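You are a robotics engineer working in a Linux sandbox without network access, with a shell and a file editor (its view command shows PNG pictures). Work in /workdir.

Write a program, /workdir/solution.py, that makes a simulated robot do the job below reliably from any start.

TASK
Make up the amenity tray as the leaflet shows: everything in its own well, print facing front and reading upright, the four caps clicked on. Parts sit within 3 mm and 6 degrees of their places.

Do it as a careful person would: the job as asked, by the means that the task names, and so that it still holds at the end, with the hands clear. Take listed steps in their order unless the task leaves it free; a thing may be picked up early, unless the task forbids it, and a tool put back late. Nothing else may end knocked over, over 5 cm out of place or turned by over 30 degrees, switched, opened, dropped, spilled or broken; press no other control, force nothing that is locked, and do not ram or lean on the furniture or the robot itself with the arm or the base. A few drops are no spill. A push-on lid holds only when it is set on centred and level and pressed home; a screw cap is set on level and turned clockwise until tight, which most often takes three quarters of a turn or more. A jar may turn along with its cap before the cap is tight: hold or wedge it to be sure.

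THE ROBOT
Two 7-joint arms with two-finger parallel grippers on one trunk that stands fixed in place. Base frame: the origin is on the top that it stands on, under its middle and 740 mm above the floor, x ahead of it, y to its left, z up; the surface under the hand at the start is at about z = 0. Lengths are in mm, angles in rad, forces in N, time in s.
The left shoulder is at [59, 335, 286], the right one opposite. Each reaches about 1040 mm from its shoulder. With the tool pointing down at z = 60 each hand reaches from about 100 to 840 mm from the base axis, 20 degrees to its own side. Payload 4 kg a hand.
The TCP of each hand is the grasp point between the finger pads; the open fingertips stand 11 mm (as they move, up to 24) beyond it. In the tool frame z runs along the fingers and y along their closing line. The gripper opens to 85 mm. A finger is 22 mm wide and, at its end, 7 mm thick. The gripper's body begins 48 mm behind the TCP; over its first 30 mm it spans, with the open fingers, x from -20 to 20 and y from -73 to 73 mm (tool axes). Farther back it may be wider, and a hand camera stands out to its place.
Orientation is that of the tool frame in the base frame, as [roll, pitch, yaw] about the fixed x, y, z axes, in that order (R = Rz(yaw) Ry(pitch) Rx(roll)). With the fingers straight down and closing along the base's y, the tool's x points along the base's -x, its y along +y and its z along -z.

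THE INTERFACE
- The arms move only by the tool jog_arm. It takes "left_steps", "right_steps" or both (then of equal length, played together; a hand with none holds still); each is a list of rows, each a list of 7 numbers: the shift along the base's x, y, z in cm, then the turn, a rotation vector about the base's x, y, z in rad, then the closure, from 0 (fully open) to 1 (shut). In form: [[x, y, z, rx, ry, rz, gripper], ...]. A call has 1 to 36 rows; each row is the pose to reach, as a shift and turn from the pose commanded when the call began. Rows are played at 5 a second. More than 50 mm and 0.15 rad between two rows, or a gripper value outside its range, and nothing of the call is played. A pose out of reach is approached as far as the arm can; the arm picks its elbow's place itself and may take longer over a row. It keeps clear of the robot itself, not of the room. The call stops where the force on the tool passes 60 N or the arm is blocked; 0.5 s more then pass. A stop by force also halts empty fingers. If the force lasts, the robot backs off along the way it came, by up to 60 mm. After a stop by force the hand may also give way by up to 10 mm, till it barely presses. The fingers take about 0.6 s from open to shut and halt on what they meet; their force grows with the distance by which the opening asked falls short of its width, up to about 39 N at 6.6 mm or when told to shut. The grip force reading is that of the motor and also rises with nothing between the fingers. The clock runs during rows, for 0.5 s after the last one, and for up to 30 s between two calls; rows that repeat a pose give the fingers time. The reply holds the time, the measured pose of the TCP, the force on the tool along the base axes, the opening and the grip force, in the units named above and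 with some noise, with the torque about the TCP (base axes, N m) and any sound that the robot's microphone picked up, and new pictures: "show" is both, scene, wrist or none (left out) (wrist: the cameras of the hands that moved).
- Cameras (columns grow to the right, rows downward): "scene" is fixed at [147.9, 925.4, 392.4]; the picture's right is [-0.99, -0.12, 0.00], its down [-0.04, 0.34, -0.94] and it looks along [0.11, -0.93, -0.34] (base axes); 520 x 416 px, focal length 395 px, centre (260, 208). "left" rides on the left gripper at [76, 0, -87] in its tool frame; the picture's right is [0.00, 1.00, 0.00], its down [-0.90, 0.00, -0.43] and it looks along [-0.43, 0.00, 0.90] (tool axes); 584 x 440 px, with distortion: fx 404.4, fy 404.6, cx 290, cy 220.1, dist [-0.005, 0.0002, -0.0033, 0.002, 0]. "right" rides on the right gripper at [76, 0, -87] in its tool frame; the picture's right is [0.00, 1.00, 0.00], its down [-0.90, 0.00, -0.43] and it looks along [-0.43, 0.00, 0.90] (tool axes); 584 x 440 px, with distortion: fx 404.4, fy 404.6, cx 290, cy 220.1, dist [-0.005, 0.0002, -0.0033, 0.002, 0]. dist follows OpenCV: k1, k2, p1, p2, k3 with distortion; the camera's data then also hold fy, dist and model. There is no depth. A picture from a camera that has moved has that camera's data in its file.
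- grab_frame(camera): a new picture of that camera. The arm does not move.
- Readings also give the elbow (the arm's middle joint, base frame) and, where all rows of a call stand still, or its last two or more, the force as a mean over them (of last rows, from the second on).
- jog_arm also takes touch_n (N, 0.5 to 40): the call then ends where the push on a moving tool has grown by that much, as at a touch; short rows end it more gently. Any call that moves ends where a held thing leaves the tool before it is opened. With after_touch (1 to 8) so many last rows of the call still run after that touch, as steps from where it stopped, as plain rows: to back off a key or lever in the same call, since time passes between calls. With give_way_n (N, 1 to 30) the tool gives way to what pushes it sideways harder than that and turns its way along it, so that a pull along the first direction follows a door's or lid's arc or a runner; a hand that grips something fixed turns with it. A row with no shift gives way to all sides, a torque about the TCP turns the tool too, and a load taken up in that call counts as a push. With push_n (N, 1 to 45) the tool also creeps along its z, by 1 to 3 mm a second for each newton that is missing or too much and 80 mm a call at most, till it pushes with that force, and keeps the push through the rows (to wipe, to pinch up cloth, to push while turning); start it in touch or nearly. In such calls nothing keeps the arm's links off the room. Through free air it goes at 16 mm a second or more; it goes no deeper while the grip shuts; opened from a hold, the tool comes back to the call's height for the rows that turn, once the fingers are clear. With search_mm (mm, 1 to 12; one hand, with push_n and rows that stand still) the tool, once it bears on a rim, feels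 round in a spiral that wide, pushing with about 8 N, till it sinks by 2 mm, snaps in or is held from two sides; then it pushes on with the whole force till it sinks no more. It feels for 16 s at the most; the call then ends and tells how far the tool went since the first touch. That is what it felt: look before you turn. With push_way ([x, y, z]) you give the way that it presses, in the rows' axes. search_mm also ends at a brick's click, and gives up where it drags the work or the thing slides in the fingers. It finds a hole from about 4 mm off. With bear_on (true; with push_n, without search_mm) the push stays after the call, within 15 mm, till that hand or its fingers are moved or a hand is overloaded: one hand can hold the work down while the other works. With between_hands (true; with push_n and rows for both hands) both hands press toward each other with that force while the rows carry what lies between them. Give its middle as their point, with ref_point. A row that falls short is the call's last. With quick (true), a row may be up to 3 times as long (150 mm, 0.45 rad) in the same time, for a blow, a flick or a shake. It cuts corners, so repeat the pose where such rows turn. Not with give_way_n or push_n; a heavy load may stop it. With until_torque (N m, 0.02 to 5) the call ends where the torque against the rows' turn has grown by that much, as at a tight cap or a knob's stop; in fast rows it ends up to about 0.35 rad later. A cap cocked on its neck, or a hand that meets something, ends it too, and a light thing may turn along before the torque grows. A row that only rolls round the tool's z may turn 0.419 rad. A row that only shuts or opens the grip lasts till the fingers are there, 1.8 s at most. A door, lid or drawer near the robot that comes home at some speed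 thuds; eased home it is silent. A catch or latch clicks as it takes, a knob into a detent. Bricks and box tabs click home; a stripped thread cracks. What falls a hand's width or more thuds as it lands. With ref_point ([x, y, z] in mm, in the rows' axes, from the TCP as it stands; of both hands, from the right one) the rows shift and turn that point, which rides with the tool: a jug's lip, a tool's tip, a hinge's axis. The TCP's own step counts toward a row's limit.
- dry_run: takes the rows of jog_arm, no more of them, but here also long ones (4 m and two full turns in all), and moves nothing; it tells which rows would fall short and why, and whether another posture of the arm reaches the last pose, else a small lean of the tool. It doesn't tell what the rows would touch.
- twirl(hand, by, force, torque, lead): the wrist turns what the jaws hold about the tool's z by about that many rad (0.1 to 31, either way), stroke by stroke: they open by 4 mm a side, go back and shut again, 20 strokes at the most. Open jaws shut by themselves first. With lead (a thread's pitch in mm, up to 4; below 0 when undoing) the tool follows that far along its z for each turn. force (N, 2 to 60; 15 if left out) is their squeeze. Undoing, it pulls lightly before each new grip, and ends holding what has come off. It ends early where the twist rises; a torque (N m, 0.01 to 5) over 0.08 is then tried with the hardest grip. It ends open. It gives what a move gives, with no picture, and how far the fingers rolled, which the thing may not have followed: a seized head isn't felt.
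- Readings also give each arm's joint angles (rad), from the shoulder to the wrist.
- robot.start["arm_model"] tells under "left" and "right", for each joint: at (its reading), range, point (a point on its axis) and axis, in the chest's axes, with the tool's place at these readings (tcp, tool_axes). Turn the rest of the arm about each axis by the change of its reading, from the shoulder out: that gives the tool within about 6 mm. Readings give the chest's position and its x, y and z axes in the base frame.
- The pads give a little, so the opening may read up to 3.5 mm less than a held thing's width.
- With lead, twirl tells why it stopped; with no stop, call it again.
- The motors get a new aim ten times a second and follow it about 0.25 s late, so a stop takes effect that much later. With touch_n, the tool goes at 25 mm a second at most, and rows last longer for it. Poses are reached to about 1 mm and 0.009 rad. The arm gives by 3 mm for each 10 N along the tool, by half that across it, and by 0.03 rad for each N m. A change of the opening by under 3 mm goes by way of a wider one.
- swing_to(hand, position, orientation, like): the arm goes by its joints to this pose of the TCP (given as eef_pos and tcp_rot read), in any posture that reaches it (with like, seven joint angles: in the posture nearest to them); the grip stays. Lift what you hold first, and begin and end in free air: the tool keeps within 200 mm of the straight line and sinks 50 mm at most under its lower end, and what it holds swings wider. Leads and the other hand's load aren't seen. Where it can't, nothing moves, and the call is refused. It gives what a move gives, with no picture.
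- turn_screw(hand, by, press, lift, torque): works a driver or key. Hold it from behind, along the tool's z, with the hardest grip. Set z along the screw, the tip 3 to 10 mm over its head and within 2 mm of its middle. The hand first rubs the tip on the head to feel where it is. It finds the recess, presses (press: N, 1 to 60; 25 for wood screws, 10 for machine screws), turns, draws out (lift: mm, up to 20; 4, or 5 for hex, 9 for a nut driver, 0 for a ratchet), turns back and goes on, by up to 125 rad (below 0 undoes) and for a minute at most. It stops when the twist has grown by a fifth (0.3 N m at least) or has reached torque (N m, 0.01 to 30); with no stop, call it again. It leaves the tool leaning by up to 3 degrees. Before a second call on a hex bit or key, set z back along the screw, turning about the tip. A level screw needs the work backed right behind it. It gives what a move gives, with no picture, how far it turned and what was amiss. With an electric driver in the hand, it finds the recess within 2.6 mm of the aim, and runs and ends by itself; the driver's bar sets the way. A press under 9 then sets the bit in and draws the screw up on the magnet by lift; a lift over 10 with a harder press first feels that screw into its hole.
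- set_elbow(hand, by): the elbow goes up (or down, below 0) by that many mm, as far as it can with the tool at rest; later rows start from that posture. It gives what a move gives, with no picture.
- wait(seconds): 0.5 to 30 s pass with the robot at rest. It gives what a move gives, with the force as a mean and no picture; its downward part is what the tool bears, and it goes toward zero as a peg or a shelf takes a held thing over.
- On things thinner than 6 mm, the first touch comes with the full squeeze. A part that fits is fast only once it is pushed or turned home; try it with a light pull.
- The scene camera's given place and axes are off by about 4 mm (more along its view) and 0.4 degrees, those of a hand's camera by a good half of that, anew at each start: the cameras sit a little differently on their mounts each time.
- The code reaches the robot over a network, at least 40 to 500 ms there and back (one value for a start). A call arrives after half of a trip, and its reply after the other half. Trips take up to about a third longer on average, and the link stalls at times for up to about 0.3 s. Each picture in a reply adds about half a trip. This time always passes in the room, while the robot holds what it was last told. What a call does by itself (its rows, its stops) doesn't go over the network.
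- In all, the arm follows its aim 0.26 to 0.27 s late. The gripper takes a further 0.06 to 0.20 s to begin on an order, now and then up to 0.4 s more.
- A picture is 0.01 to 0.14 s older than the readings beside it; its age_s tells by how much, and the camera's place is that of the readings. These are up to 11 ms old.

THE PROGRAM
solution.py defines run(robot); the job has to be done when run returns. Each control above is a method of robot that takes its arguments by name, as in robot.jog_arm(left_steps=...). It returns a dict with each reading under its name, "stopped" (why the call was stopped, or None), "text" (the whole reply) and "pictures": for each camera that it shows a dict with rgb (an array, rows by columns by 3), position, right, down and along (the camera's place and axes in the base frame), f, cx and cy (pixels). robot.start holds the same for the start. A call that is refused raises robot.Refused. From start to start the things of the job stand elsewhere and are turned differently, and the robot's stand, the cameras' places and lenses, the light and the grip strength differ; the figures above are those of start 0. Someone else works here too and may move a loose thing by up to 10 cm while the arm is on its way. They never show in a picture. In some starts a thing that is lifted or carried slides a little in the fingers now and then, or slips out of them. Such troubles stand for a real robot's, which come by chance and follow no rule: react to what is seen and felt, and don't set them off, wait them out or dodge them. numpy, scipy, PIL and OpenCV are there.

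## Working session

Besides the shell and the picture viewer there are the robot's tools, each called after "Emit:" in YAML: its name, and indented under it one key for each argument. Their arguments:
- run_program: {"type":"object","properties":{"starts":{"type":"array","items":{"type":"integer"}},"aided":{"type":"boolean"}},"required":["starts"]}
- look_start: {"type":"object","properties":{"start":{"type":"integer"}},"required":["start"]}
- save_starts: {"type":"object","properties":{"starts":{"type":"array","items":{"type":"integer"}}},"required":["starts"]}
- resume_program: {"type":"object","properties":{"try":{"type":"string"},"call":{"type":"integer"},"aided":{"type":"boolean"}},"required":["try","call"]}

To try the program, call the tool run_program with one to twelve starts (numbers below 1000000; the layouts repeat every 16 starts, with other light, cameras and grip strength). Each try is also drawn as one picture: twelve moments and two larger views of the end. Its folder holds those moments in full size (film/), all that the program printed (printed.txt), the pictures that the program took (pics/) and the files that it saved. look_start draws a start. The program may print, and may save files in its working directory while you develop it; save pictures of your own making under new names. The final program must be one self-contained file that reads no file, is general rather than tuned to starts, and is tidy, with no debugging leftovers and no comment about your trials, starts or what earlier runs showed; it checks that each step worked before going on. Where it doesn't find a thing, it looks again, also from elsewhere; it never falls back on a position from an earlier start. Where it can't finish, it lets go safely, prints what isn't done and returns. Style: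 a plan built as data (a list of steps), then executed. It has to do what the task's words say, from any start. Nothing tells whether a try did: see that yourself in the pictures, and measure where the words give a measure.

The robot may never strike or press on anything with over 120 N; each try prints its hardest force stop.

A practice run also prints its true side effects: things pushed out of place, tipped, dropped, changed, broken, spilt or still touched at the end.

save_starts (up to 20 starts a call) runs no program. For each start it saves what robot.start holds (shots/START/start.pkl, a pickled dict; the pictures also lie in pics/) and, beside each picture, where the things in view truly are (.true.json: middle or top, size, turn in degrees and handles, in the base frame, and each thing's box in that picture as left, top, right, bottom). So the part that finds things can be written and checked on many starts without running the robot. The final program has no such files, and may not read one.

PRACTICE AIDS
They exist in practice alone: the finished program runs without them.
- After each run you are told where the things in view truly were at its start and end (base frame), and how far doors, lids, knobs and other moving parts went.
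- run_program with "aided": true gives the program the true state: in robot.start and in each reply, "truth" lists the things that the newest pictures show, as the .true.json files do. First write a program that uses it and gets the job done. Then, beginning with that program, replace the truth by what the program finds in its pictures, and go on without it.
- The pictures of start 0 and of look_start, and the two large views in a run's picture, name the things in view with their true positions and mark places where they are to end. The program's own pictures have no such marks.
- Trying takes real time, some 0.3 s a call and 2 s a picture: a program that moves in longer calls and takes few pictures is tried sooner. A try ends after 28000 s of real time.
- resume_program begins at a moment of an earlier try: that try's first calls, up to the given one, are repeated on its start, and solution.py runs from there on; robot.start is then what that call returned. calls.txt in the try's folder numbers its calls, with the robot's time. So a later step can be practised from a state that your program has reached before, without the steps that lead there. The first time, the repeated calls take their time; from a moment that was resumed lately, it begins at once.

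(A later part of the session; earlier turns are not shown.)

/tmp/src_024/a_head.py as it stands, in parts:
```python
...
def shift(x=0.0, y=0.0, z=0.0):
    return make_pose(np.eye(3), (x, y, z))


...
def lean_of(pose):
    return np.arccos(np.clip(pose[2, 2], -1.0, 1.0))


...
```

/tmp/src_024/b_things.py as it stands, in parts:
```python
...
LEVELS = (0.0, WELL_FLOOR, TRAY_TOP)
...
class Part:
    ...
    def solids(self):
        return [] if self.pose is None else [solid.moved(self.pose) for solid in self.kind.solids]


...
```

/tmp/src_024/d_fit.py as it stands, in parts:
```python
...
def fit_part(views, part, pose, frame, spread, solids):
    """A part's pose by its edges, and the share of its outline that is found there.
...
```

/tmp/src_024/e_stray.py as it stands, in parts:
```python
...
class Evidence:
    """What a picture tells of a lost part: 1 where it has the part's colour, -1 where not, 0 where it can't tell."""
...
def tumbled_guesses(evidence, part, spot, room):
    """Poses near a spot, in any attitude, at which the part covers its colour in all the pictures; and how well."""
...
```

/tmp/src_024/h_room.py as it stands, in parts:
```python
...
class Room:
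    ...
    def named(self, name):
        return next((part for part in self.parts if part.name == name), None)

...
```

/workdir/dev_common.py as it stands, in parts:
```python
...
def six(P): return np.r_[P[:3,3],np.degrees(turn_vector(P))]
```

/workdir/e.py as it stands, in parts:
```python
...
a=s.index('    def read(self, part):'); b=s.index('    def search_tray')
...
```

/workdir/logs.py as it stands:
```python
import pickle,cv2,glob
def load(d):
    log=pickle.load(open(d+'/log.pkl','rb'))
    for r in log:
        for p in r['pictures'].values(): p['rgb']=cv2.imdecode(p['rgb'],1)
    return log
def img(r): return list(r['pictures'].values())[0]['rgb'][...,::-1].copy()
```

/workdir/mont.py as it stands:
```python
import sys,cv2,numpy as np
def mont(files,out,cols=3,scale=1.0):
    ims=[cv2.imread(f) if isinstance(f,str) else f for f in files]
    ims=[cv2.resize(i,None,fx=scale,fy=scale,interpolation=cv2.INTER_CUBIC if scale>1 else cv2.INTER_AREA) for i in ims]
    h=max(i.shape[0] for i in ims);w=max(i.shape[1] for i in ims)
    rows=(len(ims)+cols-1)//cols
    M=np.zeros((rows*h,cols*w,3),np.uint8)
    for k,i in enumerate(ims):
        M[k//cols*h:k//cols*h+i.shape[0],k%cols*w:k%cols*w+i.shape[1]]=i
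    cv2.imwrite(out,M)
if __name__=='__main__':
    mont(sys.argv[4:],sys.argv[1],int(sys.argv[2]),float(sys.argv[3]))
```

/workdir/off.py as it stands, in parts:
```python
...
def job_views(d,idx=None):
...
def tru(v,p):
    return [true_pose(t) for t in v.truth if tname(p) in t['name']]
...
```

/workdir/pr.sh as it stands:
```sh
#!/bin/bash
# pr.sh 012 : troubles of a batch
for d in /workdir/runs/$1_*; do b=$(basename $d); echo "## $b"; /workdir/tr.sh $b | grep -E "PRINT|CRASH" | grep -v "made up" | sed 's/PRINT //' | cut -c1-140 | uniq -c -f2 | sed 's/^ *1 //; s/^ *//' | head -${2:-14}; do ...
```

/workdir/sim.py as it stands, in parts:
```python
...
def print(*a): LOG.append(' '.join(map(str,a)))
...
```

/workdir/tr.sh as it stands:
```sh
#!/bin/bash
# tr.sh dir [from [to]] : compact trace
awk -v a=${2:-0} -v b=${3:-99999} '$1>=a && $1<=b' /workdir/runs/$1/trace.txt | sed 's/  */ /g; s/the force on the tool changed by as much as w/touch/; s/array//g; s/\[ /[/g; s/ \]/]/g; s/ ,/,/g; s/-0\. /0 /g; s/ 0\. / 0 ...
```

```bash
cd /workdir && ./pr.sh 024 10; cat show.py off.py; cat dev_job.py
```

```text
## 024_start75
168 50 cap of the shampoo: stopped in row 7 (left hand): the held thing left the tool; the commanded pose is now the measured one
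524 128 conditioner: its print is not to the front
## 024_start76
66 22 shampoo: stopped in row 21 (left hand): the held thing left the tool; the commanded pose is now the measured one
86 27 shampoo: it was drawn aside for a hold
102 33 shampoo: it is no longer where it was
244 76 body lotion: its print is not to the front
## 024_start77
103 30 conditioner: stopped in row 20 (right hand): the held thing left the tool; the commanded pose is now the measured one
3  195 68 conditioner: it is nowhere to be seen
## 024_start78
317 75 right glass: it is no longer where it was
500 115 bath gel: its print is not to the front
## 024_start79
## 024_start80
331 87 white dental kit: the tray is not where it was
## 024_start81
430 111 bath gel: its print is not to the front
## 024_start82
180 49 body lotion: its print is not to the front
235 59 cap of the conditioner: it is not between the fingers
240 61 cap of the conditioner: it is no longer where it was
402 87 right glass: the hand did not get where it should be
## 024_start83
177 50 cap of the shampoo: it is not between the fingers
182 52 cap of the shampoo: it is no longer where it was
## 024_start84
## 024_start85
## 024_start86
from off import *
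import sys
ims=[]
for a in sys.argv[1:]:
    if '_' in a: d=a; continue
    v=job_views('runs/'+d,[int(a)])[int(a)]
    ims.append(cv2.putText(img(v.r).copy(),d[-2:]+':'+a,(5,20),0,.7,(0,255,255),2))
ims+=[ims[0]*0]*(-len(ims)%3)
cv2.imwrite('v/a.png',cv2.resize(np.vstack([np.hstack(ims[i:i+3]) for i in range(0,len(ims),3)]),None,fx=.8,fy=.8,interpolation=cv2.INTER_AREA))
import sys,glob,time
sys.path.insert(0,"/workdir")
from logs import *
from mont import mont
for f in sorted(glob.glob('/workdir/src/*.py'))+['/workdir/dev_common.py']: exec(compile(open(f).read(),f,'exec'))
class R: pass
def views_of(d):
    log=load(d); R.start=log[0]; arms={s:Arm(R,s) for s in SHOULDERS}; vs=[]
    for r in log[1:]:
        a=arms[list(r['pictures'])[0]]; a.reply=r; v=View(a); v.r=r; v.tag=r['tag']; v.truth=r.get('truth'); v.d=d; vs.append(v)
    for a in arms.values():
        a.colour_cast=colour_cast([v for v in vs if v.arm is a][:5])
        for v in vs:
            if v.arm is a and 'fix' in v.r: a.lens_fix=v.r['fix']
        if not any('fix' in v.r for v in vs): fit_tray([v for v in vs if v.arm is a and v.tag in('calib','')],true_pose(log[0]['truth'][0]),[],True)
    return vs
def draw(im,v,shape,pose,col=(0,0,255),S=1,o=(0,0)):
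    for q in v.project(carry(pose,shape.edges(carry(inverse(pose),v.eye))[0])):
        q=(q-o+.5)*S-.5
        if 0<=q[0]<im.shape[1]-1 and 0<=q[1]<im.shape[0]-1: im[int(q[1]+.5),int(q[0]+.5)]=col
def tname(p): return 'black cap' if p.kind is CAP else 'glass' if p.kind is GLASS else p.name
def job_views(d,idx=None):
    log=pickle.load(open(d+'/log.pkl','rb')); R.start=log[0]; vs={}
    for i,r in enumerate(log[1:]):
        if idx is not None and not (idx(r) if callable(idx) else i in idx): continue
        for p in r['pictures'].values(): p['rgb']=cv2.imdecode(p['rgb'],1)
        side=list(r['pictures'])[0]; a=Arm(R,side); a.reply=r
        last=[q for q in log[1:] if side in q['pictures'] and 'fix' in q][-1]; a.lens_fix=last['fix']; a.colour_cast=last['cast']
        v=View(a); v.r=r; v.tag=r['tag']; v.truth=r.get('truth') or []; v.d=d; v.i=i; vs[i]=v
        k=r if r.get('table') is not None else next((q for q in log[i+1:] if q.get('table') is not None),last)
        room=v.room=Room(make_plan()); room.tray=k['tray']; room.table=k['table']; room.fixtures=[Solid(*s) for s in k['fixtures'][:11]]; room.card_block=[Solid(*s) for s in k['fixtures'][11:]]
        for p in room.parts: p.pose=k['poses'].get(p.name); p.placed=p.name in k['placed']
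        room.in_hand=room.named(k['in_hand']); v.held=k['held']
    return vs
def tru(v,p):
    return [true_pose(t) for t in v.truth if tname(p) in t['name']]
def crop(v,p,poses,R=80,S=3,c=None):
    c=v.project(carry(poses[0],p.kind.shape.middle) if c is None else c); o=np.clip(c.astype(int)-R,0,v.size-2*R)
    im=cv2.resize(img(v.r)[o[1]:o[1]+2*R,o[0]:o[0]+2*R],None,fx=S,fy=S,interpolation=cv2.INTER_CUBIC)
    for pose,col in zip(poses,[(255,0,0),(0,255,0),(0,255,255),(255,0,255)]):
        for q in v.project(carry(pose,p.kind.shape.edges(carry(inverse(pose),v.eye))[0])): cv2.circle(im,tuple(np.round((q-o+.5)*S-.5).astype(int)),1,col,-1)
    cv2.putText(im,'%s %d'%(v.d[5:],v.i),(3,14),0,.5,(0,255,255),1)
    return im

# ---- dev tracing
_T={}
def note(*a):
    _T['f'].write('%4d %3d '%(_T['spy'].n,len(_T['spy'].log)-2)+' '.join(('%.2f'%x if isinstance(x,(float,np.floating)) else str(x)) for x in a)+'\n'); _T['f'].flush()
_print=print
def print(*a): note('PRINT',*a)
def truth_of(part,pose):
    tr=[t for t in getattr(_T['spy'],'last_truth',[]) if ('black cap' if part.kind is CAP else 'glass' if part.kind is GLASS else part.name) in t['name']]
    if not tr or pose is None: return ''
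    m=carry(pose,part.kind.shape.middle); t=min(tr,key=lambda t:length(np.array(t['centre'])-m))
    return 'TRUE-EST %s yaw %.1f tilt %s'%(np.round(np.array(t['centre'])-m,1),np.degrees(wrap(np.radians(t['yaw'])-yaw_of(pose))),t['tilt'])
def hook(owner,name,post=None,pre=None):
    f=owner[name] if isinstance(owner,dict) else getattr(owner,name)
    def g(*a,**k):
        s=pre(*a,**k) if pre else None
        r=f(*a,**k)
        if post: post(r,s,*a,**k)
        return r
    if isinstance(owner,dict): owner[name]=g
    else: setattr(owner,name,g)
G=globals()
def _do(j,p,*a): _T['part']=p; _T['spy'].tag=p.name; note('=====',p.name,'t=%s'%j.arm.reply['clock'])
hook(Job,'do',pre=_do)
def _view(r,s,v,arm):
    j=_T.get('job'); _T['spy'].log[-1].update(fix=arm.lens_fix,cast=arm.colour_cast,poses={p.name:p.pose for p in j.plan},placed=[p.name for p in j.plan if p.placed],tray=j.room.tray,held=j.held,in_hand=j.room.in_hand and j.room.in_hand.name,fixtures=[(s.pose,s.half,s.radius) for s in j.room.fixtures+j.room.card_block],table=j.room.table)
hook(View,'__init__',_view)
hook(Job,'__init__',lambda r,s,j,*a:_T.update(job=j))
hook(Job,'survey',lambda r,s,j:note('survey',[six(a.lens_fix) for a in j.arms],six(j.room.tray)[[0,1,5]],'missing',[p.name for p in j.plan if p.pose is None]))
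hook(G,'sighting',lambda r,s,v,p,g,*a,**k:p is _T.get('part') and (r[1]>.9 and (p.pose is None or length((r[0]-p.pose)[:3,3])>5) or a[1:]) and note('  sight%s'%(a[1:] or [''])[0],six(r[0]),'moved',six(inverse(g)@r[0])[[0,1,5]],'mark',r[1],'sup',_T['sup'],truth_of(p,r[0])))
hook(G,'fit_resting',lambda r,s,v,p,g,so,sl:sl==1.5 and note('  sight1.5 moved',six(inverse(g)@r[0])[[0,1,5]],'mark 0.00 sup',r[1],truth_of(p,r[0])))
hook(G,'fit_part',lambda r,s,*a,**k:_T.update(sup=r[1]))
hook(G,'read_print',lambda r,s,v,p,*a:note('  print',six(inverse(p.pose)@r[0])[3:],r[1],truth_of(p,r[0])))
hook(G,'fit_tray',lambda r,s,v,t,*a,**k:note('  tray',six(inverse(t)@r[0])[[0,1,5]],r[1]))
hook(G,'choose_hold',lambda r,s,a,p,*b,**kw:note('  hold',r and (r.arm.side,r.width,six(p.pose@r.first@DOWN).round(),six(r.target@r.last@DOWN).round())))
hook(Job,'measure_load',lambda r,s,j,p:note('  load',six(inverse(s)@j.held),'sup',_T['sup'],'w',j.view.opening,truth_of(p,j.view.tool@j.held)),lambda j,p:j.held)
def _fol(r,s,arm,poses,**o):
    j=_T['job']; p=j.room.in_hand
    if r or 'push_n' in o or arm.reply.get('heard'):
        note('  move',{k:v for k,v in o.items() if k!='push_way'},six(inverse(j.room.goal(p))@arm.pose@j.held) if p else six(arm.pose@DOWN),'w',arm.read('width'),(r or '').split('): ')[-1][:45],arm.reply.get('heard') or '')
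hook(Arm,'follow',_fol)
hook(Arm,'unwind',lambda r,s,a:note('  UNWIND',s,a.read('joint angles'),a.reply['stopped']),lambda a:a.read('joint angles'))
hook(Arm,'could_follow',lambda r,s,a,*b:r or note('  dry no',a.read('joint angles'),_T['spy'].text[-200:].replace('\n',' ')))
hook(G,'find_tumbled',lambda r,s,vs,p,spot,room:note('  tumbled',len(vs),spot.round(),'sup',_T['sup'],r is not None and (six(r).round(),round(p.kind.shape.foot(r),1)),truth_of(p,r if r is not None else shift(*spot))))
hook(Job,'check',pre=lambda j,p:note('  check'))
_run=run
def run(robot):
    robot=Spy(robot); _T.update(spy=robot,f=open('trace.txt','w'))
    try: _run(robot)
    except Exception as e:
        import traceback; note('CRASH',traceback.format_exc()); _print('CRASH',repr(e)[:80])
    finally: robot.save()
```

```bash
cd /workdir && ./tr.sh 024_start77 85 215 | head -70; echo; ./tr.sh 024_start80 312 360
```

```text
 87 26 sight3.0 [158.84 107.74 0 0 0 0.] moved [-0.15 0.3 0.] mark 1.19 sup 0.83 TRUE-EST [1.2 -0.7 0.] yaw 119.0 tilt 0
 87 26 print [0. 0 54.] 0.06 TRUE-EST [1.2 -0.7 0.] yaw 65.0 tilt 0
 89 27 sight3.0 [159.09 108.09 0 0 0 120.] moved [0.18 -0.39 0.] mark 1.11 sup 0.78 TRUE-EST [0.9 -1.1 0.] yaw -1.0 tilt 0
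 89 27 print [0. 0 -2.] 0.82 TRUE-EST [0.9 -1.1 0.] yaw 1.0 tilt 0
 89 27 hold ('right', 30, ([159., 108., 54., 0., 0., 148.]), ([375., 178., 60., 0., 0., -59.]))
 91 28 sight3.0 [158.86 107.87 0 0 0 118.] moved [-0.09 0.31 0.] mark 1.22 sup 0.85 TRUE-EST [1.1 -0.9 0.] yaw 1.0 tilt 0
 99 29 sight1.5 moved [-0.19 -0.28 0.] mark 0.00 sup 0.81 TRUE-EST [0.8 -0.8 0.] yaw 1.0 tilt 0
 103 30 move {'show': 'wrist'} [17.27 -54.41 100.9 0.14 -0.21 -37.74] w 18.00 the held thing left the tool; the commanded p thud
 103 30 PRINT conditioner: stopped in row 20 (right hand): the held thing left the tool; the commanded pose is now the measured one
 115 35 tumbled 3 [275. 153. 18.] sup 0.46 False TRUE-EST [2.2 -5. 0.] yaw -161.0 tilt 0
 122 38 tumbled 3 [274. 1. 18.] sup 0.39 False TRUE-EST [2.8 147.4 0.] yaw -161.0 tilt 0
 129 41 tumbled 3 [367. -27. 18.] sup 0.46 False TRUE-EST [-89.9 175.1 0.] yaw -161.0 tilt 0
 139 45 tumbled 3 [376. 176. 18.] sup 0.39 False TRUE-EST [-99.5 -28. 0.] yaw -161.0 tilt 0
 146 48 tumbled 3 [377. 130. 18.] sup 0.47 False TRUE-EST [-100.5 17.6 0.] yaw -161.0 tilt 0
 153 51 tumbled 3 [378. 85. 18.] sup 0.32 False TRUE-EST [-101.3 63.3 0.] yaw -161.0 tilt 0
 170 58 tumbled 3 [286. 253. 18.] sup 0.51 False TRUE-EST [-9. -104.9 0.] yaw -161.0 tilt 0
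 177 60 UNWIND [1.349, -0.672, 1.412, 1.628, 0.667, 1.623, 1.306] [-0.757, 0.173, 0.04, 1.59, -0.009, 1.379, 2.039] None
 195 68 tumbled 3 [375. 178. 42.] sup 0.39 False TRUE-EST [-98.5 -30.2 -24.] yaw -161.0 tilt 0
 195 68 PRINT conditioner: it is nowhere to be seen
 204 72 tumbled 3 [275. 153. 18.] sup 0.51 False TRUE-EST [2.4 -4.6 0.] yaw -161.0 tilt 0
 211 75 tumbled 3 [274. 1. 18.] sup 0.47 False TRUE-EST [2.9 147.4 0.] yaw -161.0 tilt 0

 315 85 sight1.5 moved [-0.89 1.46 0.24] mark 0.00 sup 0.37 TRUE-EST [-2.7 64.8 0.] yaw -0.0 tilt 0
 320 86 load [-0.49 -0.3 0.54 0 1.41 -0.09] sup 0.32 w 23.70 TRUE-EST [10.1 -63.3 -0.1] yaw 0.3 tilt 0
 320 86 tray [0.02 0.11 0.28] 0.54
 327 86 move {'push_n': 6, 'touch_n': 2.5} [-0.21 0.23 9.88 0.16 0.09 -0.11] w 23.70 touch 
 328 86 move {'push_n': 3, 'search_mm': 3} [-1.67 1.8 4.04 -0.57 -0.42 -0.22] w 23.70 it sank and bears again, or is held from two 
 331 87 load [-0.13 -0.17 5.3 0 0.15 -0.02] sup 0.23 w 23.70 TRUE-EST [10.7 -64.3 0.3] yaw 0.3 tilt 6
 331 87 tray [-0.33 -0.07 -0.16] 0.25
 331 87 PRINT white dental kit: the tray is not where it was
 333 88 load [0. 0.11 0.23 0 -0.1 0.07] sup 0.23 w 23.70 TRUE-EST [45.5 45.4 0.3] yaw 0.2 tilt 6
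 339 88 move {'push_n': 6, 'touch_n': 2.5} [-259.59 258.18 2.95 -0.04 -0.02 125.85] w 23.70 touch 
 345 90 tray [0.31 0.31 -0.46] 0.86
 347 91 sight3.0 [475.6 343.27 0 0 0 44.75] moved [-0.8 -0.23 -0.25] mark 0.90 sup 0.45 TRUE-EST [47.4 47.7 0.] yaw 0.3 tilt 0
 347 91 sight [522.74 390.02 0 0 0 -135.28] moved [2.55 -0.56 0.72] mark 1.86 sup 0.93 TRUE-EST [0.3 1. 0.] yaw -179.7 tilt 0
 347 91 sight3.0 [522.7 389.99 0 0 0 44.72] moved [-0.05 0 0.] mark 1.83 sup 0.92 TRUE-EST [0.3 1. 0.] yaw 0.3 tilt 0
 349 92 sight3.0 [522.16 390.82 0 0 0 44.7] moved [0.2 0.98 -0.03] mark 1.78 sup 0.89 TRUE-EST [0.8 0.2 0.] yaw 0.3 tilt 0
 349 92 print [0. 0 0.] 0.69 TRUE-EST [0.8 0.2 0.] yaw 0.3 tilt 0
 349 92 hold ('left', 24, ([511., 380., 38., 0., 0., 45.]), ([261., 63., 44., 0., 0., -81.]))
 352 92 UNWIND [1.436, -0.307, 1.983, 1.609, 0.283, 1.415, 1.763] [-0.74, 0.171, 0.056, 1.595, -0.009, 1.37, 2.042] None
 354 93 sight3.0 [522.49 390.67 0 0 0 44.75] moved [0.13 -0.35 0.05] mark 2.00 sup 1.00 TRUE-EST [0.5 0.3 0.] yaw 0.2 tilt 0
 358 94 sight1.5 moved [-0.29 -0.01 -0.03] mark 0.00 sup 0.89 TRUE-EST [0.7 0.5 0.] yaw 0.3 tilt 0
```

```bash
cd /workdir && ./tr.sh 024_start80 300 316; python show.py 024_start77 33 34 35 024_start80 83 84 85
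```

```text
 303 81 move {'push_n': 6, 'touch_n': 2.5} [0.15 0.45 -2.09 0.15 0.31 0.03] w 23.70 touch 
 306 82 check
 306 82 tray [0.34 0.16 0.03] 0.82
 306 82 sight1.0 [314.08 55.76 6. 0 0 -81.32] moved [0.19 0.1 -0.03] mark 1.80 sup 0.90 TRUE-EST [0.9 0.2 0.] yaw 0.3 tilt 0
 306 82 print [0. 0 0.] 0.77 TRUE-EST [0.9 0.2 0.] yaw 0.3 tilt 0
 306 82 ===== white dental kit t=588.6
 309 83 sight3.0 [176.36 370.88 0 0 0 -87.08] moved [-0.06 0.12 0.1] mark 1.35 sup 0.68 TRUE-EST [0.6 0.1 0.] yaw -179.9 tilt 0
 309 83 print [0. 0 180.] 0.74 TRUE-EST [0.6 0.1 0.] yaw 0.1 tilt 0
 309 83 hold ('left', 24, ([175., 399., 39., -30., -32., -83.]), ([267., 20., 45., 34., -29., 94.]))
 311 84 sight3.0 [176.08 370.16 0 0 0 92.79] moved [-0.7 0.31 -0.13] mark 1.98 sup 0.99 TRUE-EST [0.9 0.8 0.] yaw 0.2 tilt 0
 311 84 sight [178.41 322.5 0 0 0 -87.21] moved [3.22 -4.17 -3.21] mark 1.04 sup 0.52 TRUE-EST [-1.4 48.5 0.] yaw -179.8 tilt 0
 311 84 sight [174.93 393.89 0 0 0 -87.24] moved [-2.99 5.08 -3.24] mark 1.38 sup 0.69 TRUE-EST [2.1 -22.9 0.] yaw -179.8 tilt 0
 315 85 sight1.5 moved [-0.89 1.46 0.24] mark 0.00 sup 0.37 TRUE-EST [-2.7 64.8 0.] yaw -0.0 tilt 0
```

View /workdir/v/a.png

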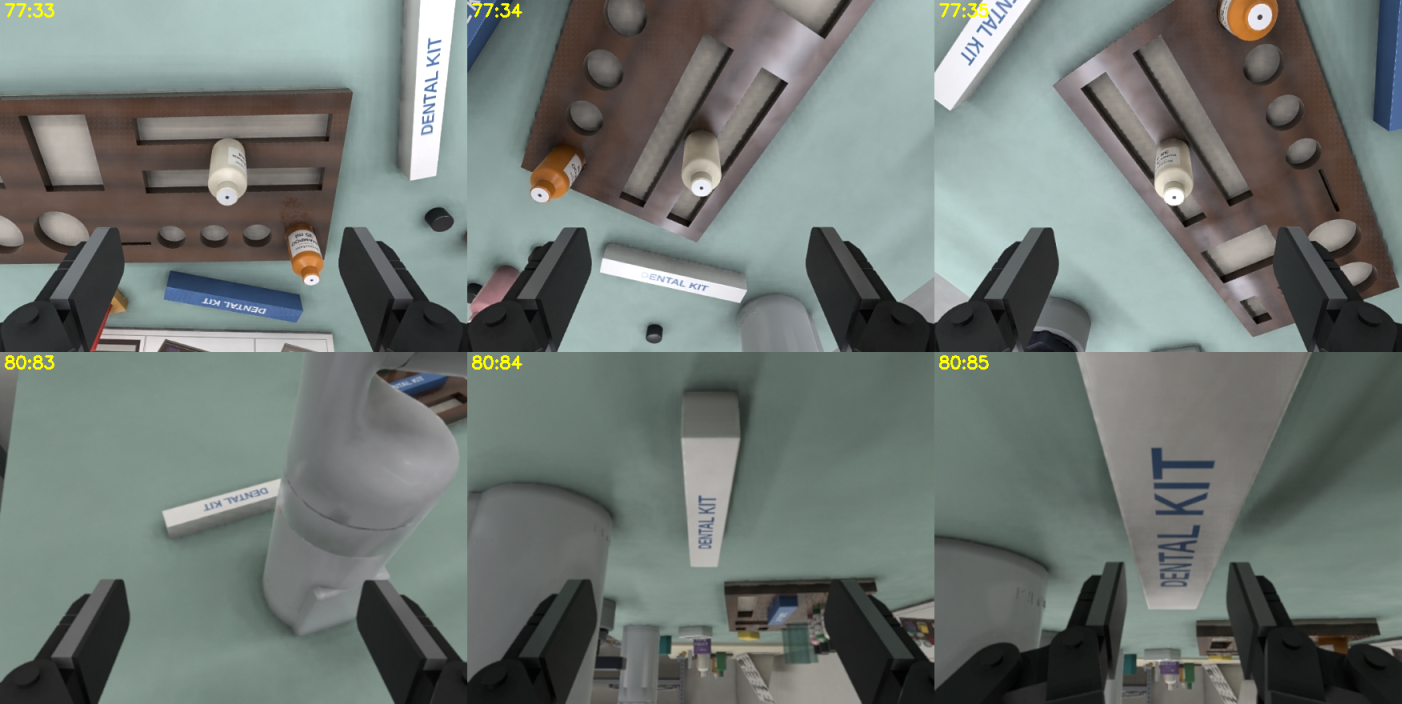

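```bash
cd /workdir && cat /tmp/tb.py; cat src/c_view.py src/d_fit.py
```

```text
import sys,re; sys.path.insert(0,'/workdir')
from off import *
for d in sorted(sum([glob.glob('runs/%s_*'%a) for a in sys.argv[2:]],[]))[int(sys.argv[1])::2]:
    L=[(int(l.split()[1]),int(l.split()[3]),np.array(re.findall(r'-?\d+',l.split('[')[1].split(']')[0]),float),l) for l in open(d+'/trace.txt') if ' tumbled ' in l]
    if not L: continue
    V=job_views(d,[i-k for i,n,_,_ in L for k in range(n)])
    for i,n,s,l in L:
        vs=[V[i-k] for k in range(n)][::-1]; room=vs[-1].room; p=room.named(vs[-1].tag); P=find_tumbled(vs,p,s,room)
        old=l.split('TRUE-EST')[-1].strip() if 'False' not in l else 'None'
        if P is None: new='None'
        else:
            m=carry(P,p.kind.shape.middle); ts=[t for v in vs for t in v.truth if tname(p) in t['name']]
            t=min(ts,key=lambda t:length(m-t['centre'])) if ts else None; new='%s tilt %.0f'%((t['centre']-m).round(1),np.degrees(lean_of(P))) if t else '?'
        print(d[5:],i,p.name,'|',re.sub(' +',' ',old),'|',re.sub(' +',' ',new),flush=True)
# ------------------------------------------------------------------ pictures

# Colours as the logarithms of red and of blue over green, with white at zero.
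TINTS = {
    "table": [(-0.125, -0.055), (-0.19, -0.07)], "neutral": [(0, 0.01)], "cream": [(0.025, -0.11)],
    "wood": [(0.12, -0.07), (0.24, -0.16)],
    "orange": [(0.43, -0.62), (0.5, -0.9)], "green": [(-0.3, -0.25), (-0.5, -0.38)], "pink": [(0.3, 0.02)],
    "red": [(0.85, -0.1), (0.7, -0.25)], "blue": [(-0.3, 0.3)], "yellow": [(0.1, -0.52)],
    "teal": [(-0.52, 0)], "purple": [(0.18, 0.31)],
}
PALE = {"white": (-0.45, "neutral"), "paper": (-0.2, "neutral", "cream"), "table": (-0.75, "table")}  # least brightness


class View:
    """A picture of a hand's camera, with the hand's state when it was taken."""

    def __init__(self, arm):
        picture = arm.reply["pictures"][arm.side]
        self.arm, self.tool, self.opening = arm, arm.pose, arm.read("width")
        self.rgb = np.asarray(picture["rgb"], np.float32)
        axes = Rotation.from_matrix(np.c_[picture["right"], picture["down"], picture["along"]]).as_matrix()
        self.given = make_pose(axes, picture["position"])
        self.focal = np.array([picture["f"], picture.get("fy", picture["f"])])
        self.centre = np.array([picture["cx"], picture["cy"]])
        self.distortion = picture.get("dist", np.zeros(5))
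        self.size = np.array(self.rgb.shape[1::-1])
        self.fingers = [solid.moved(self.tool) for solid in finger_solids(self.opening)]

    @property
    def pose(self):
        return self.given @ self.arm.lens_fix

    @property
    def eye(self):
        return self.pose[:3, 3]

    def logs(self):
        """Each pixel's tint as the camera gives it, and the logarithm of its brightness."""
        logs = np.log(cv2.GaussianBlur(self.rgb, (0, 0), 0.7) + 10)
        return logs[..., ::2] - logs[..., 1:2], logs.mean(2)

    @cached_property
    def shades(self):
        """The number of each pixel's nearest tint, and the logarithm of its brightness over the table's."""
        tint, light = self.logs()
        red, blue = (tint[..., i] - np.float32(self.arm.colour_cast[i]) for i in (0, 1))
        nearest = np.argmin([np.min([(red - r) ** 2 + (blue - b) ** 2 for r, b in tints], 0)
                             for tints in TINTS.values()], 0).astype(np.uint8)
        return nearest, light - (np.median(light[nearest == 0]) if np.mean(nearest == 0) > 0.05 else 5.1)

    def colour(self, name):
        """Where the picture has this colour."""
        nearest, light = self.shades

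        def tinted(*names):
            return np.isin(list(TINTS), names)[nearest]

        if name == "black":
            mask = tinted("neutral", "cream", "table") & (light < -0.75) | tinted("neutral") & (light < -0.25)
        elif name == "glass":  # it darkens the table behind it
            plain = tinted("table")
            for _ in range(3):
                shade = light - cv2.blur(light * plain, (151, 151)) / (cv2.blur(np.float32(plain), (151, 151)) + 1e-6)
                plain = tinted("table") & (shade > -0.04)
            mask = tinted("table") & (shade < -0.11)
        elif name == "pale":  # print, labels, and highlights on glossy faces
            mask = (self.colour("paper") > 0) | (light > 0) & (self.logs()[0][..., 1] > self.arm.colour_cast[1] - 0.015)
        elif name in PALE:
            mask = tinted(*PALE[name][1:]) & (light > PALE[name][0])
        else:
            mask = tinted(name)
        return mask.astype(np.float32)

    @cached_property
    def open_field(self):
        """Where the picture shows neither the fingers nor its own border."""
        mask = np.zeros(self.size[::-1], np.float32)
        mask[2:-2, 2:-2] = 1
        for solid in self.fingers:
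            corners = np.array(list(itertools.product((-1, 1), repeat=3))) * solid.half
            fill_hull(mask, self.project(carry(solid.pose, corners)), 0)
        return mask

    def project(self, points):
        local = carry(inverse(self.pose), points)
        depth = np.maximum(local[..., 2], 0.3 * length(local[..., :2]) + 1e-6)
        x, y = local[..., 0] / depth, local[..., 1] / depth
        k1, k2, p1, p2, k3 = self.distortion
        r = x * x + y * y
        gain = 1 + r * (k1 + r * (k2 + r * k3))
        return np.stack([x * gain + 2 * p1 * x * y + p2 * (r + 2 * x * x),
                         y * gain + 2 * p2 * x * y + p1 * (r + 2 * y * y)], -1) * self.focal + self.centre

    def on_level(self, pixels, height):
        """Where the rays of these pixels meet a level plane (without the slight distortion)."""
        flat = (np.asarray(pixels) - self.centre) / self.focal
        rays = np.concatenate([flat, np.ones_like(flat[..., :1])], -1) @ self.pose[:3, :3].T
        return self.eye + rays * (height - self.eye[2]) / np.minimum(rays[..., 2:], -0.05)

    def sees(self, points, solids=(), border=3):
        pixels = self.project(points)
        inside = np.all((pixels > border) & (pixels < self.size - 1 - border), -1)
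        return inside & in_sight(self.eye, points, [*self.fingers, *solids])


def in_sight(eye, points, solids):
    """Which points no solid hides from the eye."""
    free = np.ones(points.shape[:-1], bool)
    middle = points.reshape(-1, 3).mean(0)
    sight, extent = middle - eye, length(points - middle).max()
    for solid in solids:
        offset = solid.pose[:3, 3] - eye
        if length(offset - sight * np.clip(offset @ sight / (sight @ sight), 0, 1)) > extent + np.linalg.norm(solid.half):
            continue
        start = carry(inverse(solid.pose), eye)
        ray = carry(inverse(solid.pose), points) - start + 1e-9
        ends = (np.multiply.outer((-1, 1), solid.half) - start) / ray[..., None, :]
        enter, leave = ends.min(-2).max(-1), ends.max(-2).min(-1)
        if solid.radius:
            a, b = np.sum(ray[..., :2] ** 2, -1), ray[..., :2] @ start[:2]
            root = np.sqrt(np.maximum(b * b - a * (start[:2] @ start[:2] - solid.radius ** 2), 0))
            enter, leave = np.maximum(enter, (-b - root) / a), np.minimum(leave, (root - b) / a)
        into_well = isinstance(solid, Tray) and solid.distance(eye + (points - eye) * enter[..., None]) > 1.5
        free &= into_well | (np.maximum(enter, 0) >= np.minimum(leave, 1 - 0.5 / length(ray)))
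    return free


def fill_hull(mask, pixels, value=1):
    cv2.fillConvexPoly(mask, cv2.convexHull(np.round(pixels * 8).astype(np.int32)), value, shift=3)
    return mask


def colour_cast(views):
    """How far a camera's tints are off, told by the commonest pale green in its pictures: the table's."""
    tints = np.concatenate([tint[light > 4.2][::7] for tint, light in map(View.logs, views)])
    tints = tints[(tints.sum(1) < -0.12) & (tints.sum(1) > -0.3)]
    middle = np.median(tints, 0)
    for _ in range(5):
        middle = np.median(tints[length(tints - middle) < np.percentile(length(tints - middle), 50)], 0)
    return middle - TINTS["table"][0]


def sample(image, pixels):
    """The image's values at pixels of any shape."""
    flat = pixels.reshape(-1, 2).astype(np.float32)
    padded = np.resize(flat, (len(flat) // 1024 + 1, 1024, 2))
    values = cv2.remap(image, padded, None, cv2.INTER_LINEAR, borderMode=cv2.BORDER_REPLICATE)
    return values.reshape(-1, *image.shape[2:])[:len(flat)].reshape(pixels.shape[:-1] + image.shape[2:])


# ------------------------------------------------------------------ fitting edges

PROFILE_STEP = 0.5


class Crossings:
    """Short lines through a picture, across the places where a model's edges should be."""

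    def __init__(self, view, pose, points, tangents, reach):
        self.view, self.points = view, points
        self.pixels = view.project(carry(pose, points))
        along = unit(view.project(carry(pose, points + 0.1 * tangents)) - self.pixels)
        self.normals = np.c_[along[:, 1], -along[:, 0]]
        self.offsets = np.arange(-np.ceil(reach) - 1, np.ceil(reach) + 1.1, PROFILE_STEP)
        self.lines = self.pixels[:, None] + self.offsets[:, None] * self.normals[:, None]
        colours = np.mean([sample(view.rgb, self.lines + along[:, None] * side) for side in (-1, 0, 1)], 0)
        self.strength = length(ndimage.gaussian_filter1d(colours, 1.3, axis=1, order=1, mode="nearest")) / PROFILE_STEP

    def moved(self, pose):
        """How far along its line each edge lies at this pose, in pixels."""
        return np.sum((self.view.project(carry(pose, self.points)) - self.pixels) * self.normals, -1)

    def found(self, spread, contrast=8.0):
        """The offset of the best edge near the middle of each line, and a weight for it."""
        before, here, after = self.strength[:, :-2], self.strength[:, 1:-1], self.strength[:, 2:]
        peaks = here * (here >= before) * (here > after)
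        at = np.arange(len(peaks)), np.argmax(np.sqrt(peaks) * np.exp(-0.5 * (self.offsets[1:-1] / spread) ** 2), 1)
        between = 0.5 * (before[at] - after[at]) / np.minimum(before[at] - 2 * here[at] + after[at], -1e-6)
        return self.offsets[1:-1][at[1]] + np.clip(between, -1, 1) * PROFILE_STEP, np.clip(peaks[at] / contrast - 0.3, 0, 1)


def tray_crossings(view, tray, solids, reach):
    points, tangents = TRAY_EDGES
    seen = view.sees(carry(tray, points), solids, reach + 2)
    return Crossings(view, tray, points[seen], tangents[seen], reach)


def fit_tray(views, tray, solids, calibrate=False):
    """The tray's pose from its edges and, if asked, the camera's true place on the hand."""
    arm, guess = views[0].arm, tray
    for reach in (8, 4, 2):
        sets = [tray_crossings(view, tray, solids, reach) for view in views]
        edges = [crossings.found(0.7 * reach) for crossings in sets]
        fix = np.r_[arm.lens_fix[:3, 3], turn_vector(arm.lens_fix)]

        def misfit(numbers):
            if calibrate:
                arm.lens_fix = nudge(numbers[3:])
            pose = tray @ standing(*numbers[:3])
            change = inverse(guess) @ pose  # held back a little, for pictures that show few edges
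            return np.concatenate([*((c.moved(pose) - offset) * weight for c, (offset, weight) in zip(sets, edges)),
                                   np.tile([*change[:2, 3] / 12, yaw_of(change) * 40], 9)])

        best = least_squares(misfit, np.r_[0, 0, 0, fix if calibrate else []], loss="cauchy", f_scale=0.2 * reach, x_scale="jac")
        misfit(best.x)
        tray = tray @ standing(*best.x[:3])
    weight = np.concatenate([weight for _, weight in edges])
    return tray, np.mean((np.abs(best.fun[:len(weight)]) < 1) & (weight > 0.3))


def say_of(slopes):
    """A weight for each edge point that is greater where few others tell the same, as at a long box's ends."""
    return np.sum(slopes * np.linalg.solve(slopes @ slopes.T + np.eye(len(slopes)), slopes), 0) ** 0.7


def fit_part(views, part, pose, frame, spread, solids):
    """A part's pose by its edges, and the share of its outline that is found there.

    It may be off the given pose by about `spread`: three shifts and three turns in `frame`.
    """
    spread = np.asarray(spread, float)
    basis = np.diag(spread)[spread > 0]
    contrast = 2.5 if part.kind is GLASS else 5.0
    scatter = np.random.default_rng(0).normal(size=(1500, len(basis)))
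    scatter[0] = 0

    def pose_at(numbers):
        return frame @ nudge(numbers @ basis) @ inverse(frame) @ pose

    def cross(numbers, reach):
        now, sets, is_outline = pose_at(numbers), [], []
        for view in views:
            points, tangents, outer = part.kind.shape.edges(carry(inverse(now), view.eye))
            seen = view.sees(carry(now, points), solids)
            sets.append(Crossings(view, now, points[seen], tangents[seen], reach))
            is_outline += list(outer[seen])
        nudged = [pose_at(numbers + 0.01 * way) for way in np.eye(len(basis))]
        return sets, np.hstack([[crossings.moved(near) * 100 for near in nudged] for crossings in sets]), np.array(is_outline)

    numbers = np.zeros(len(basis))
    _, slopes, is_outline = cross(numbers, 1)
    if is_outline.sum() < 10:
        return pose, 0.0
    pixels = np.percentile(length(slopes.T), 90)
    colours = [view.colour(part.colour) * (part.kind is not GLASS) for view in views]
    for scale in (1.0, 0.3):
        sets, slopes, is_outline = cross(numbers, 2.5 * scale * pixels + 2)
        inside = np.vstack([sample(colour, crossings.lines) for colour, crossings in zip(colours, sets)])
        merit = np.tanh(np.vstack([crossings.strength for crossings in sets]) / (2 * contrast))
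        merit -= is_outline[:, None] * 5 * ndimage.gaussian_filter1d(inside, 3, axis=1, order=1, mode="nearest")
        merit *= say_of(slopes)[:, None]
        step = np.zeros(len(basis))
        for width in scale * np.array([1.0, 0.4, 0.15]):
            blurred = ndimage.gaussian_filter1d(merit, 1 + 0.25 * width * pixels, axis=1, mode="constant")
            trials = step + scatter * width
            at = np.clip(np.round((trials @ slopes - sets[0].offsets[0]) / PROFILE_STEP), 0, merit.shape[1] - 1)
            total = blurred[np.arange(len(merit)), at.astype(int)].sum(1)
            step = trials[np.argmax(total * (1 - 0.02 * length(numbers + trials) ** 2))]
        numbers = numbers + step
    for reach in (3, 2):
        sets, slopes, is_outline = cross(numbers, reach)
        offset, weight = joined(crossings.found(0.6 * reach, contrast) for crossings in sets)
        slopes, numbers = np.vstack([slopes, is_outline]), np.r_[numbers, 0]  # blur may swell the whole outline
        for _ in range(5):
            trust = 0.3 * weight / (1 + (offset / (0.3 * reach)) ** 2)
            step = np.linalg.solve((slopes * trust) @ slopes.T + np.eye(len(slopes)), (slopes * trust) @ offset - numbers)
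            numbers, offset = numbers + step, offset - step @ slopes
        numbers, offset = numbers[:-1], offset + 0.5 * numbers[-1]
    say = is_outline * say_of(slopes[:-1])
    return pose_at(numbers), np.sum(say * weight * (np.abs(offset) < 1.2)) / (say.sum() + 1e-9)


def height_support(view, part, pose):
    """The share of the edges that tell a part's height and are found where this pose has them."""
    points, tangents, _ = part.kind.shape.edges(carry(inverse(pose), view.eye))
    crossings = Crossings(view, pose, points, tangents, 2)
    offset, weight = crossings.found(1.2, 5.0)
    say = np.abs(crossings.moved(shift(z=0.1) @ pose)) * view.sees(carry(pose, points))
    return np.sum(say * weight * (np.abs(offset) < 1.2)) / (say.sum() + 1e-9)


def fit_resting(view, part, pose, solids, slack):
    """As fit_part, for a part that can only have slid on what it rests on."""
    shape = part.kind.shape
    middle = carry(pose, shape.middle)
    spin = 0 if shape.round and abs(pose[2, 2]) > 0.99 else slack / length((carry(pose, shape.vertices) - middle)[:, :2]).max()
    return fit_part([view], part, pose, shift(*middle), (slack, slack, 0, 0, 0, spin), solids)
```

```bash
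cd /workdir && cat > /tmp/q.py <<'E'
import sys; sys.path.insert(0,'/workdir')
from off import *
V=job_views('runs/024_start77',[33,34,35]); vs=[V[i] for i in (33,34,35)]; room=vs[-1].room; p=room.named('conditioner')
T=tru(vs[0],p)[0]; print(six(T), LEVELS, p.kind.sure)
ev=[Evidence(v,p,room) for v in vs]
g=tumbled_guesses(ev,p,np.array([275,153,18.]),room)
for m,P in g[:14]: print(round(m,2),six(P).round())
print([ (i,round(m,2),six(P).round()) for i,(m,P) in enumerate(g) if lean_of(P)<.3])
sh=p.kind.shape
print(fit_part(vs,p,T,T@shift(*sh.middle),1.5*np.r_[1,1,1,(1,1,0)/sh.levers],room.solids(p))[1])
cv2.imwrite('v/a.png',np.hstack([((e.votes+1)*127).astype(np.uint8) for e in ev]))
E
OMP_NUM_THREADS=1 python /tmp/q.py
```

```text
[ 277.  148.   18.   -0.   -0. -161.] (0.0, 6.0, 18.0) (0.7, 0.3)
1.03 [251. 148.  33.  -1.  90.   1.]
1.03 [318. 152.  33.   2. -90.   2.]
1.01 [249. 153.  33. -67.  73. -73.]
0.98 [ 251.  149.   37. -112.   42.  -97.]
0.98 [318. 147.  33.  68. -72. -72.]
0.98 [ 251.  149.   36. -134.    3. -116.]
0.98 [ 251.  149.   37. -136.    4. -114.]
0.97 [ 250.  150.   34. -128.   14. -119.]
0.97 [ 251.  149.   36. -130.   20. -110.]
0.97 [ 250.  146.   34. -122.   20. -106.]
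0.97 [ 248.  150.   28. -100.   35. -111.]
0.97 [250. 149.  39.  33.  95.  30.]
0.97 [251. 150.  40.  41.  95.  32.]
0.96 [318. 153.  31.   4. -91.   3.]
[(46, np.float64(0.88), array([275., 149.,  18.,   0.,   0.,  30.])), (63, np.float64(0.5), array([273., 150.,   0.,   0.,   0.,  18.])), (64, np.float64(0.5), array([273., 148.,   6.,   0.,   0., -86.]))]
0.9641509357816213
```

View /workdir/v/a.png

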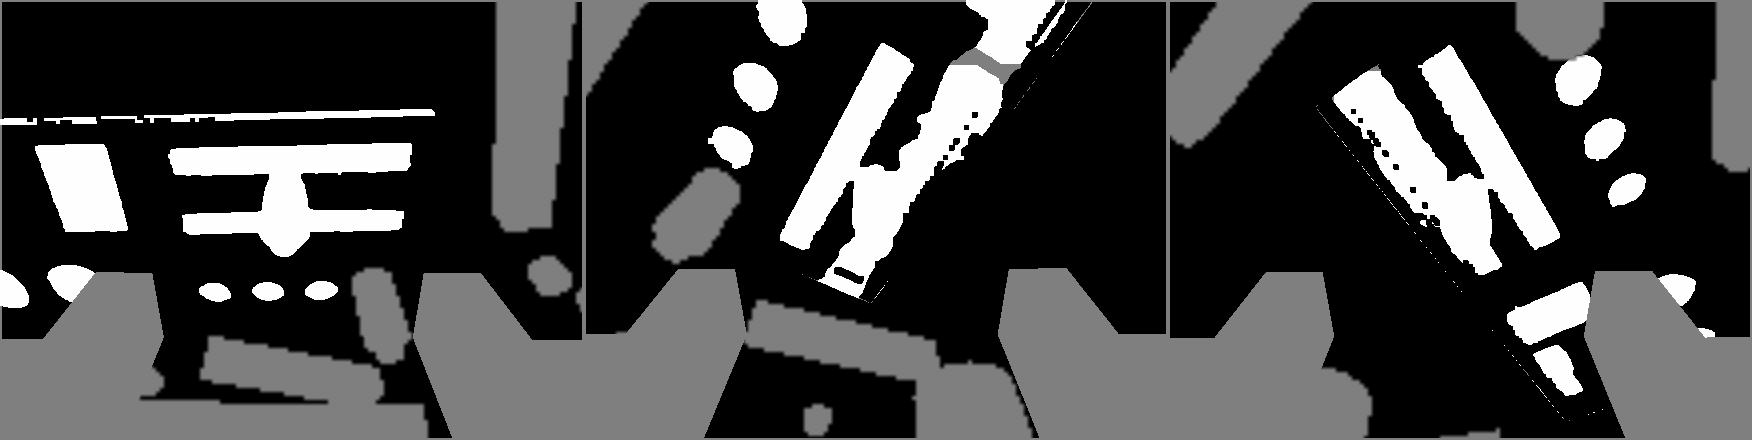

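```bash
cd /workdir && cat ed.py; cat /tmp/f.sh; grep -n "class Tray" -A22 src/*.py | cut -d- -f3- | cut -c1-170; grep -n "^SLAB\|^TRAY" src/*.py
```

```text
def sub(f,*pairs):
    import glob
    f=(glob.glob('/workdir/src/'+f+'*') or [f])[0]
    s=open(f).read()
    for a,b in zip(pairs[::2],pairs[1::2]):
        assert s.count(a)==1,(f,a,s.count(a))
        s=s.replace(a,b)
    open(f,'w').write(s)
def between(f,a,b,new):
    import glob
    f=(glob.glob('/workdir/src/'+f+'*') or [f])[0]
    s=open(f).read(); assert s.count(a)==1,(f,a,s.count(a)); i=s.index(a); j=s.index(b,i+1) if b else len(s)
    open(f,'w').write(s[:i]+new+s[j:])
cd /workdir; export OMP_NUM_THREADS=1 OPENBLAS_NUM_THREADS=1; python3 /tmp/f.py 0 "$@" > /tmp/f0.txt 2>&1 & python3 /tmp/f.py 1 "$@" > /tmp/f1.txt 2>&1; wait; cat /tmp/f0.txt /tmp/f1.txt | grep -v "no truth" | sort -t_ -k2 | sed 's/  */ /g'
src/b_things.py:18:class Tray(Solid):
    """A slab with the wells sunk into it."""
    GRID = np.dstack([*np.meshgrid(np.arange(-200, 201), np.arange(-95, 96)), np.full((191, 401), 50)])
    FROM_WALL = -np.float32([
        (block(*size, 100) if size[1:] else cylinder(size[0] / 2, 0, 100)).distance(grid - (x, y, 0))
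        for grid in [GRID] for x, y, *size in WELLS]).min(0)

    def distance(self, points):
        local = carry(inverse(self.pose), points) + self.half
        return np.maximum(super().distance(points), np.minimum(sample(self.FROM_WALL, local[..., :2]), local[..., 2] - WELL_FLOOR))


SLAB = block(400, 190, TRAY_TOP)
TRAY = Tray(SLAB.pose, SLAB.half)


class Shape:
    """A surface through level rings (half width, half depth, corner radius, height), kept as its edges."""

    def __init__(self, rings, spacing=3.0):
        wide, deep, radius, _ = np.max(rings, 0)
        arc = np.linspace(0, np.pi / 2, int(radius / 2) + 4 if radius else 1)
        grid = np.array([[(sx * (w - r) + r * np.cos(a), sy * (d - r) + r * np.sin(a), z)
src/b_things.py:3:TRAY_TOP, WELL_FLOOR, BLOCK_TOP = 18.0, 6.0, 14.0
src/b_things.py:12:TRAY_EDGES = joined(outline(x, y, TRAY_TOP, *size) for x, y, *size in [(0, 0, 400, 190), *WELLS])
src/b_things.py:30:SLAB = block(400, 190, TRAY_TOP)
src/b_things.py:31:TRAY = Tray(SLAB.pose, SLAB.half)
```

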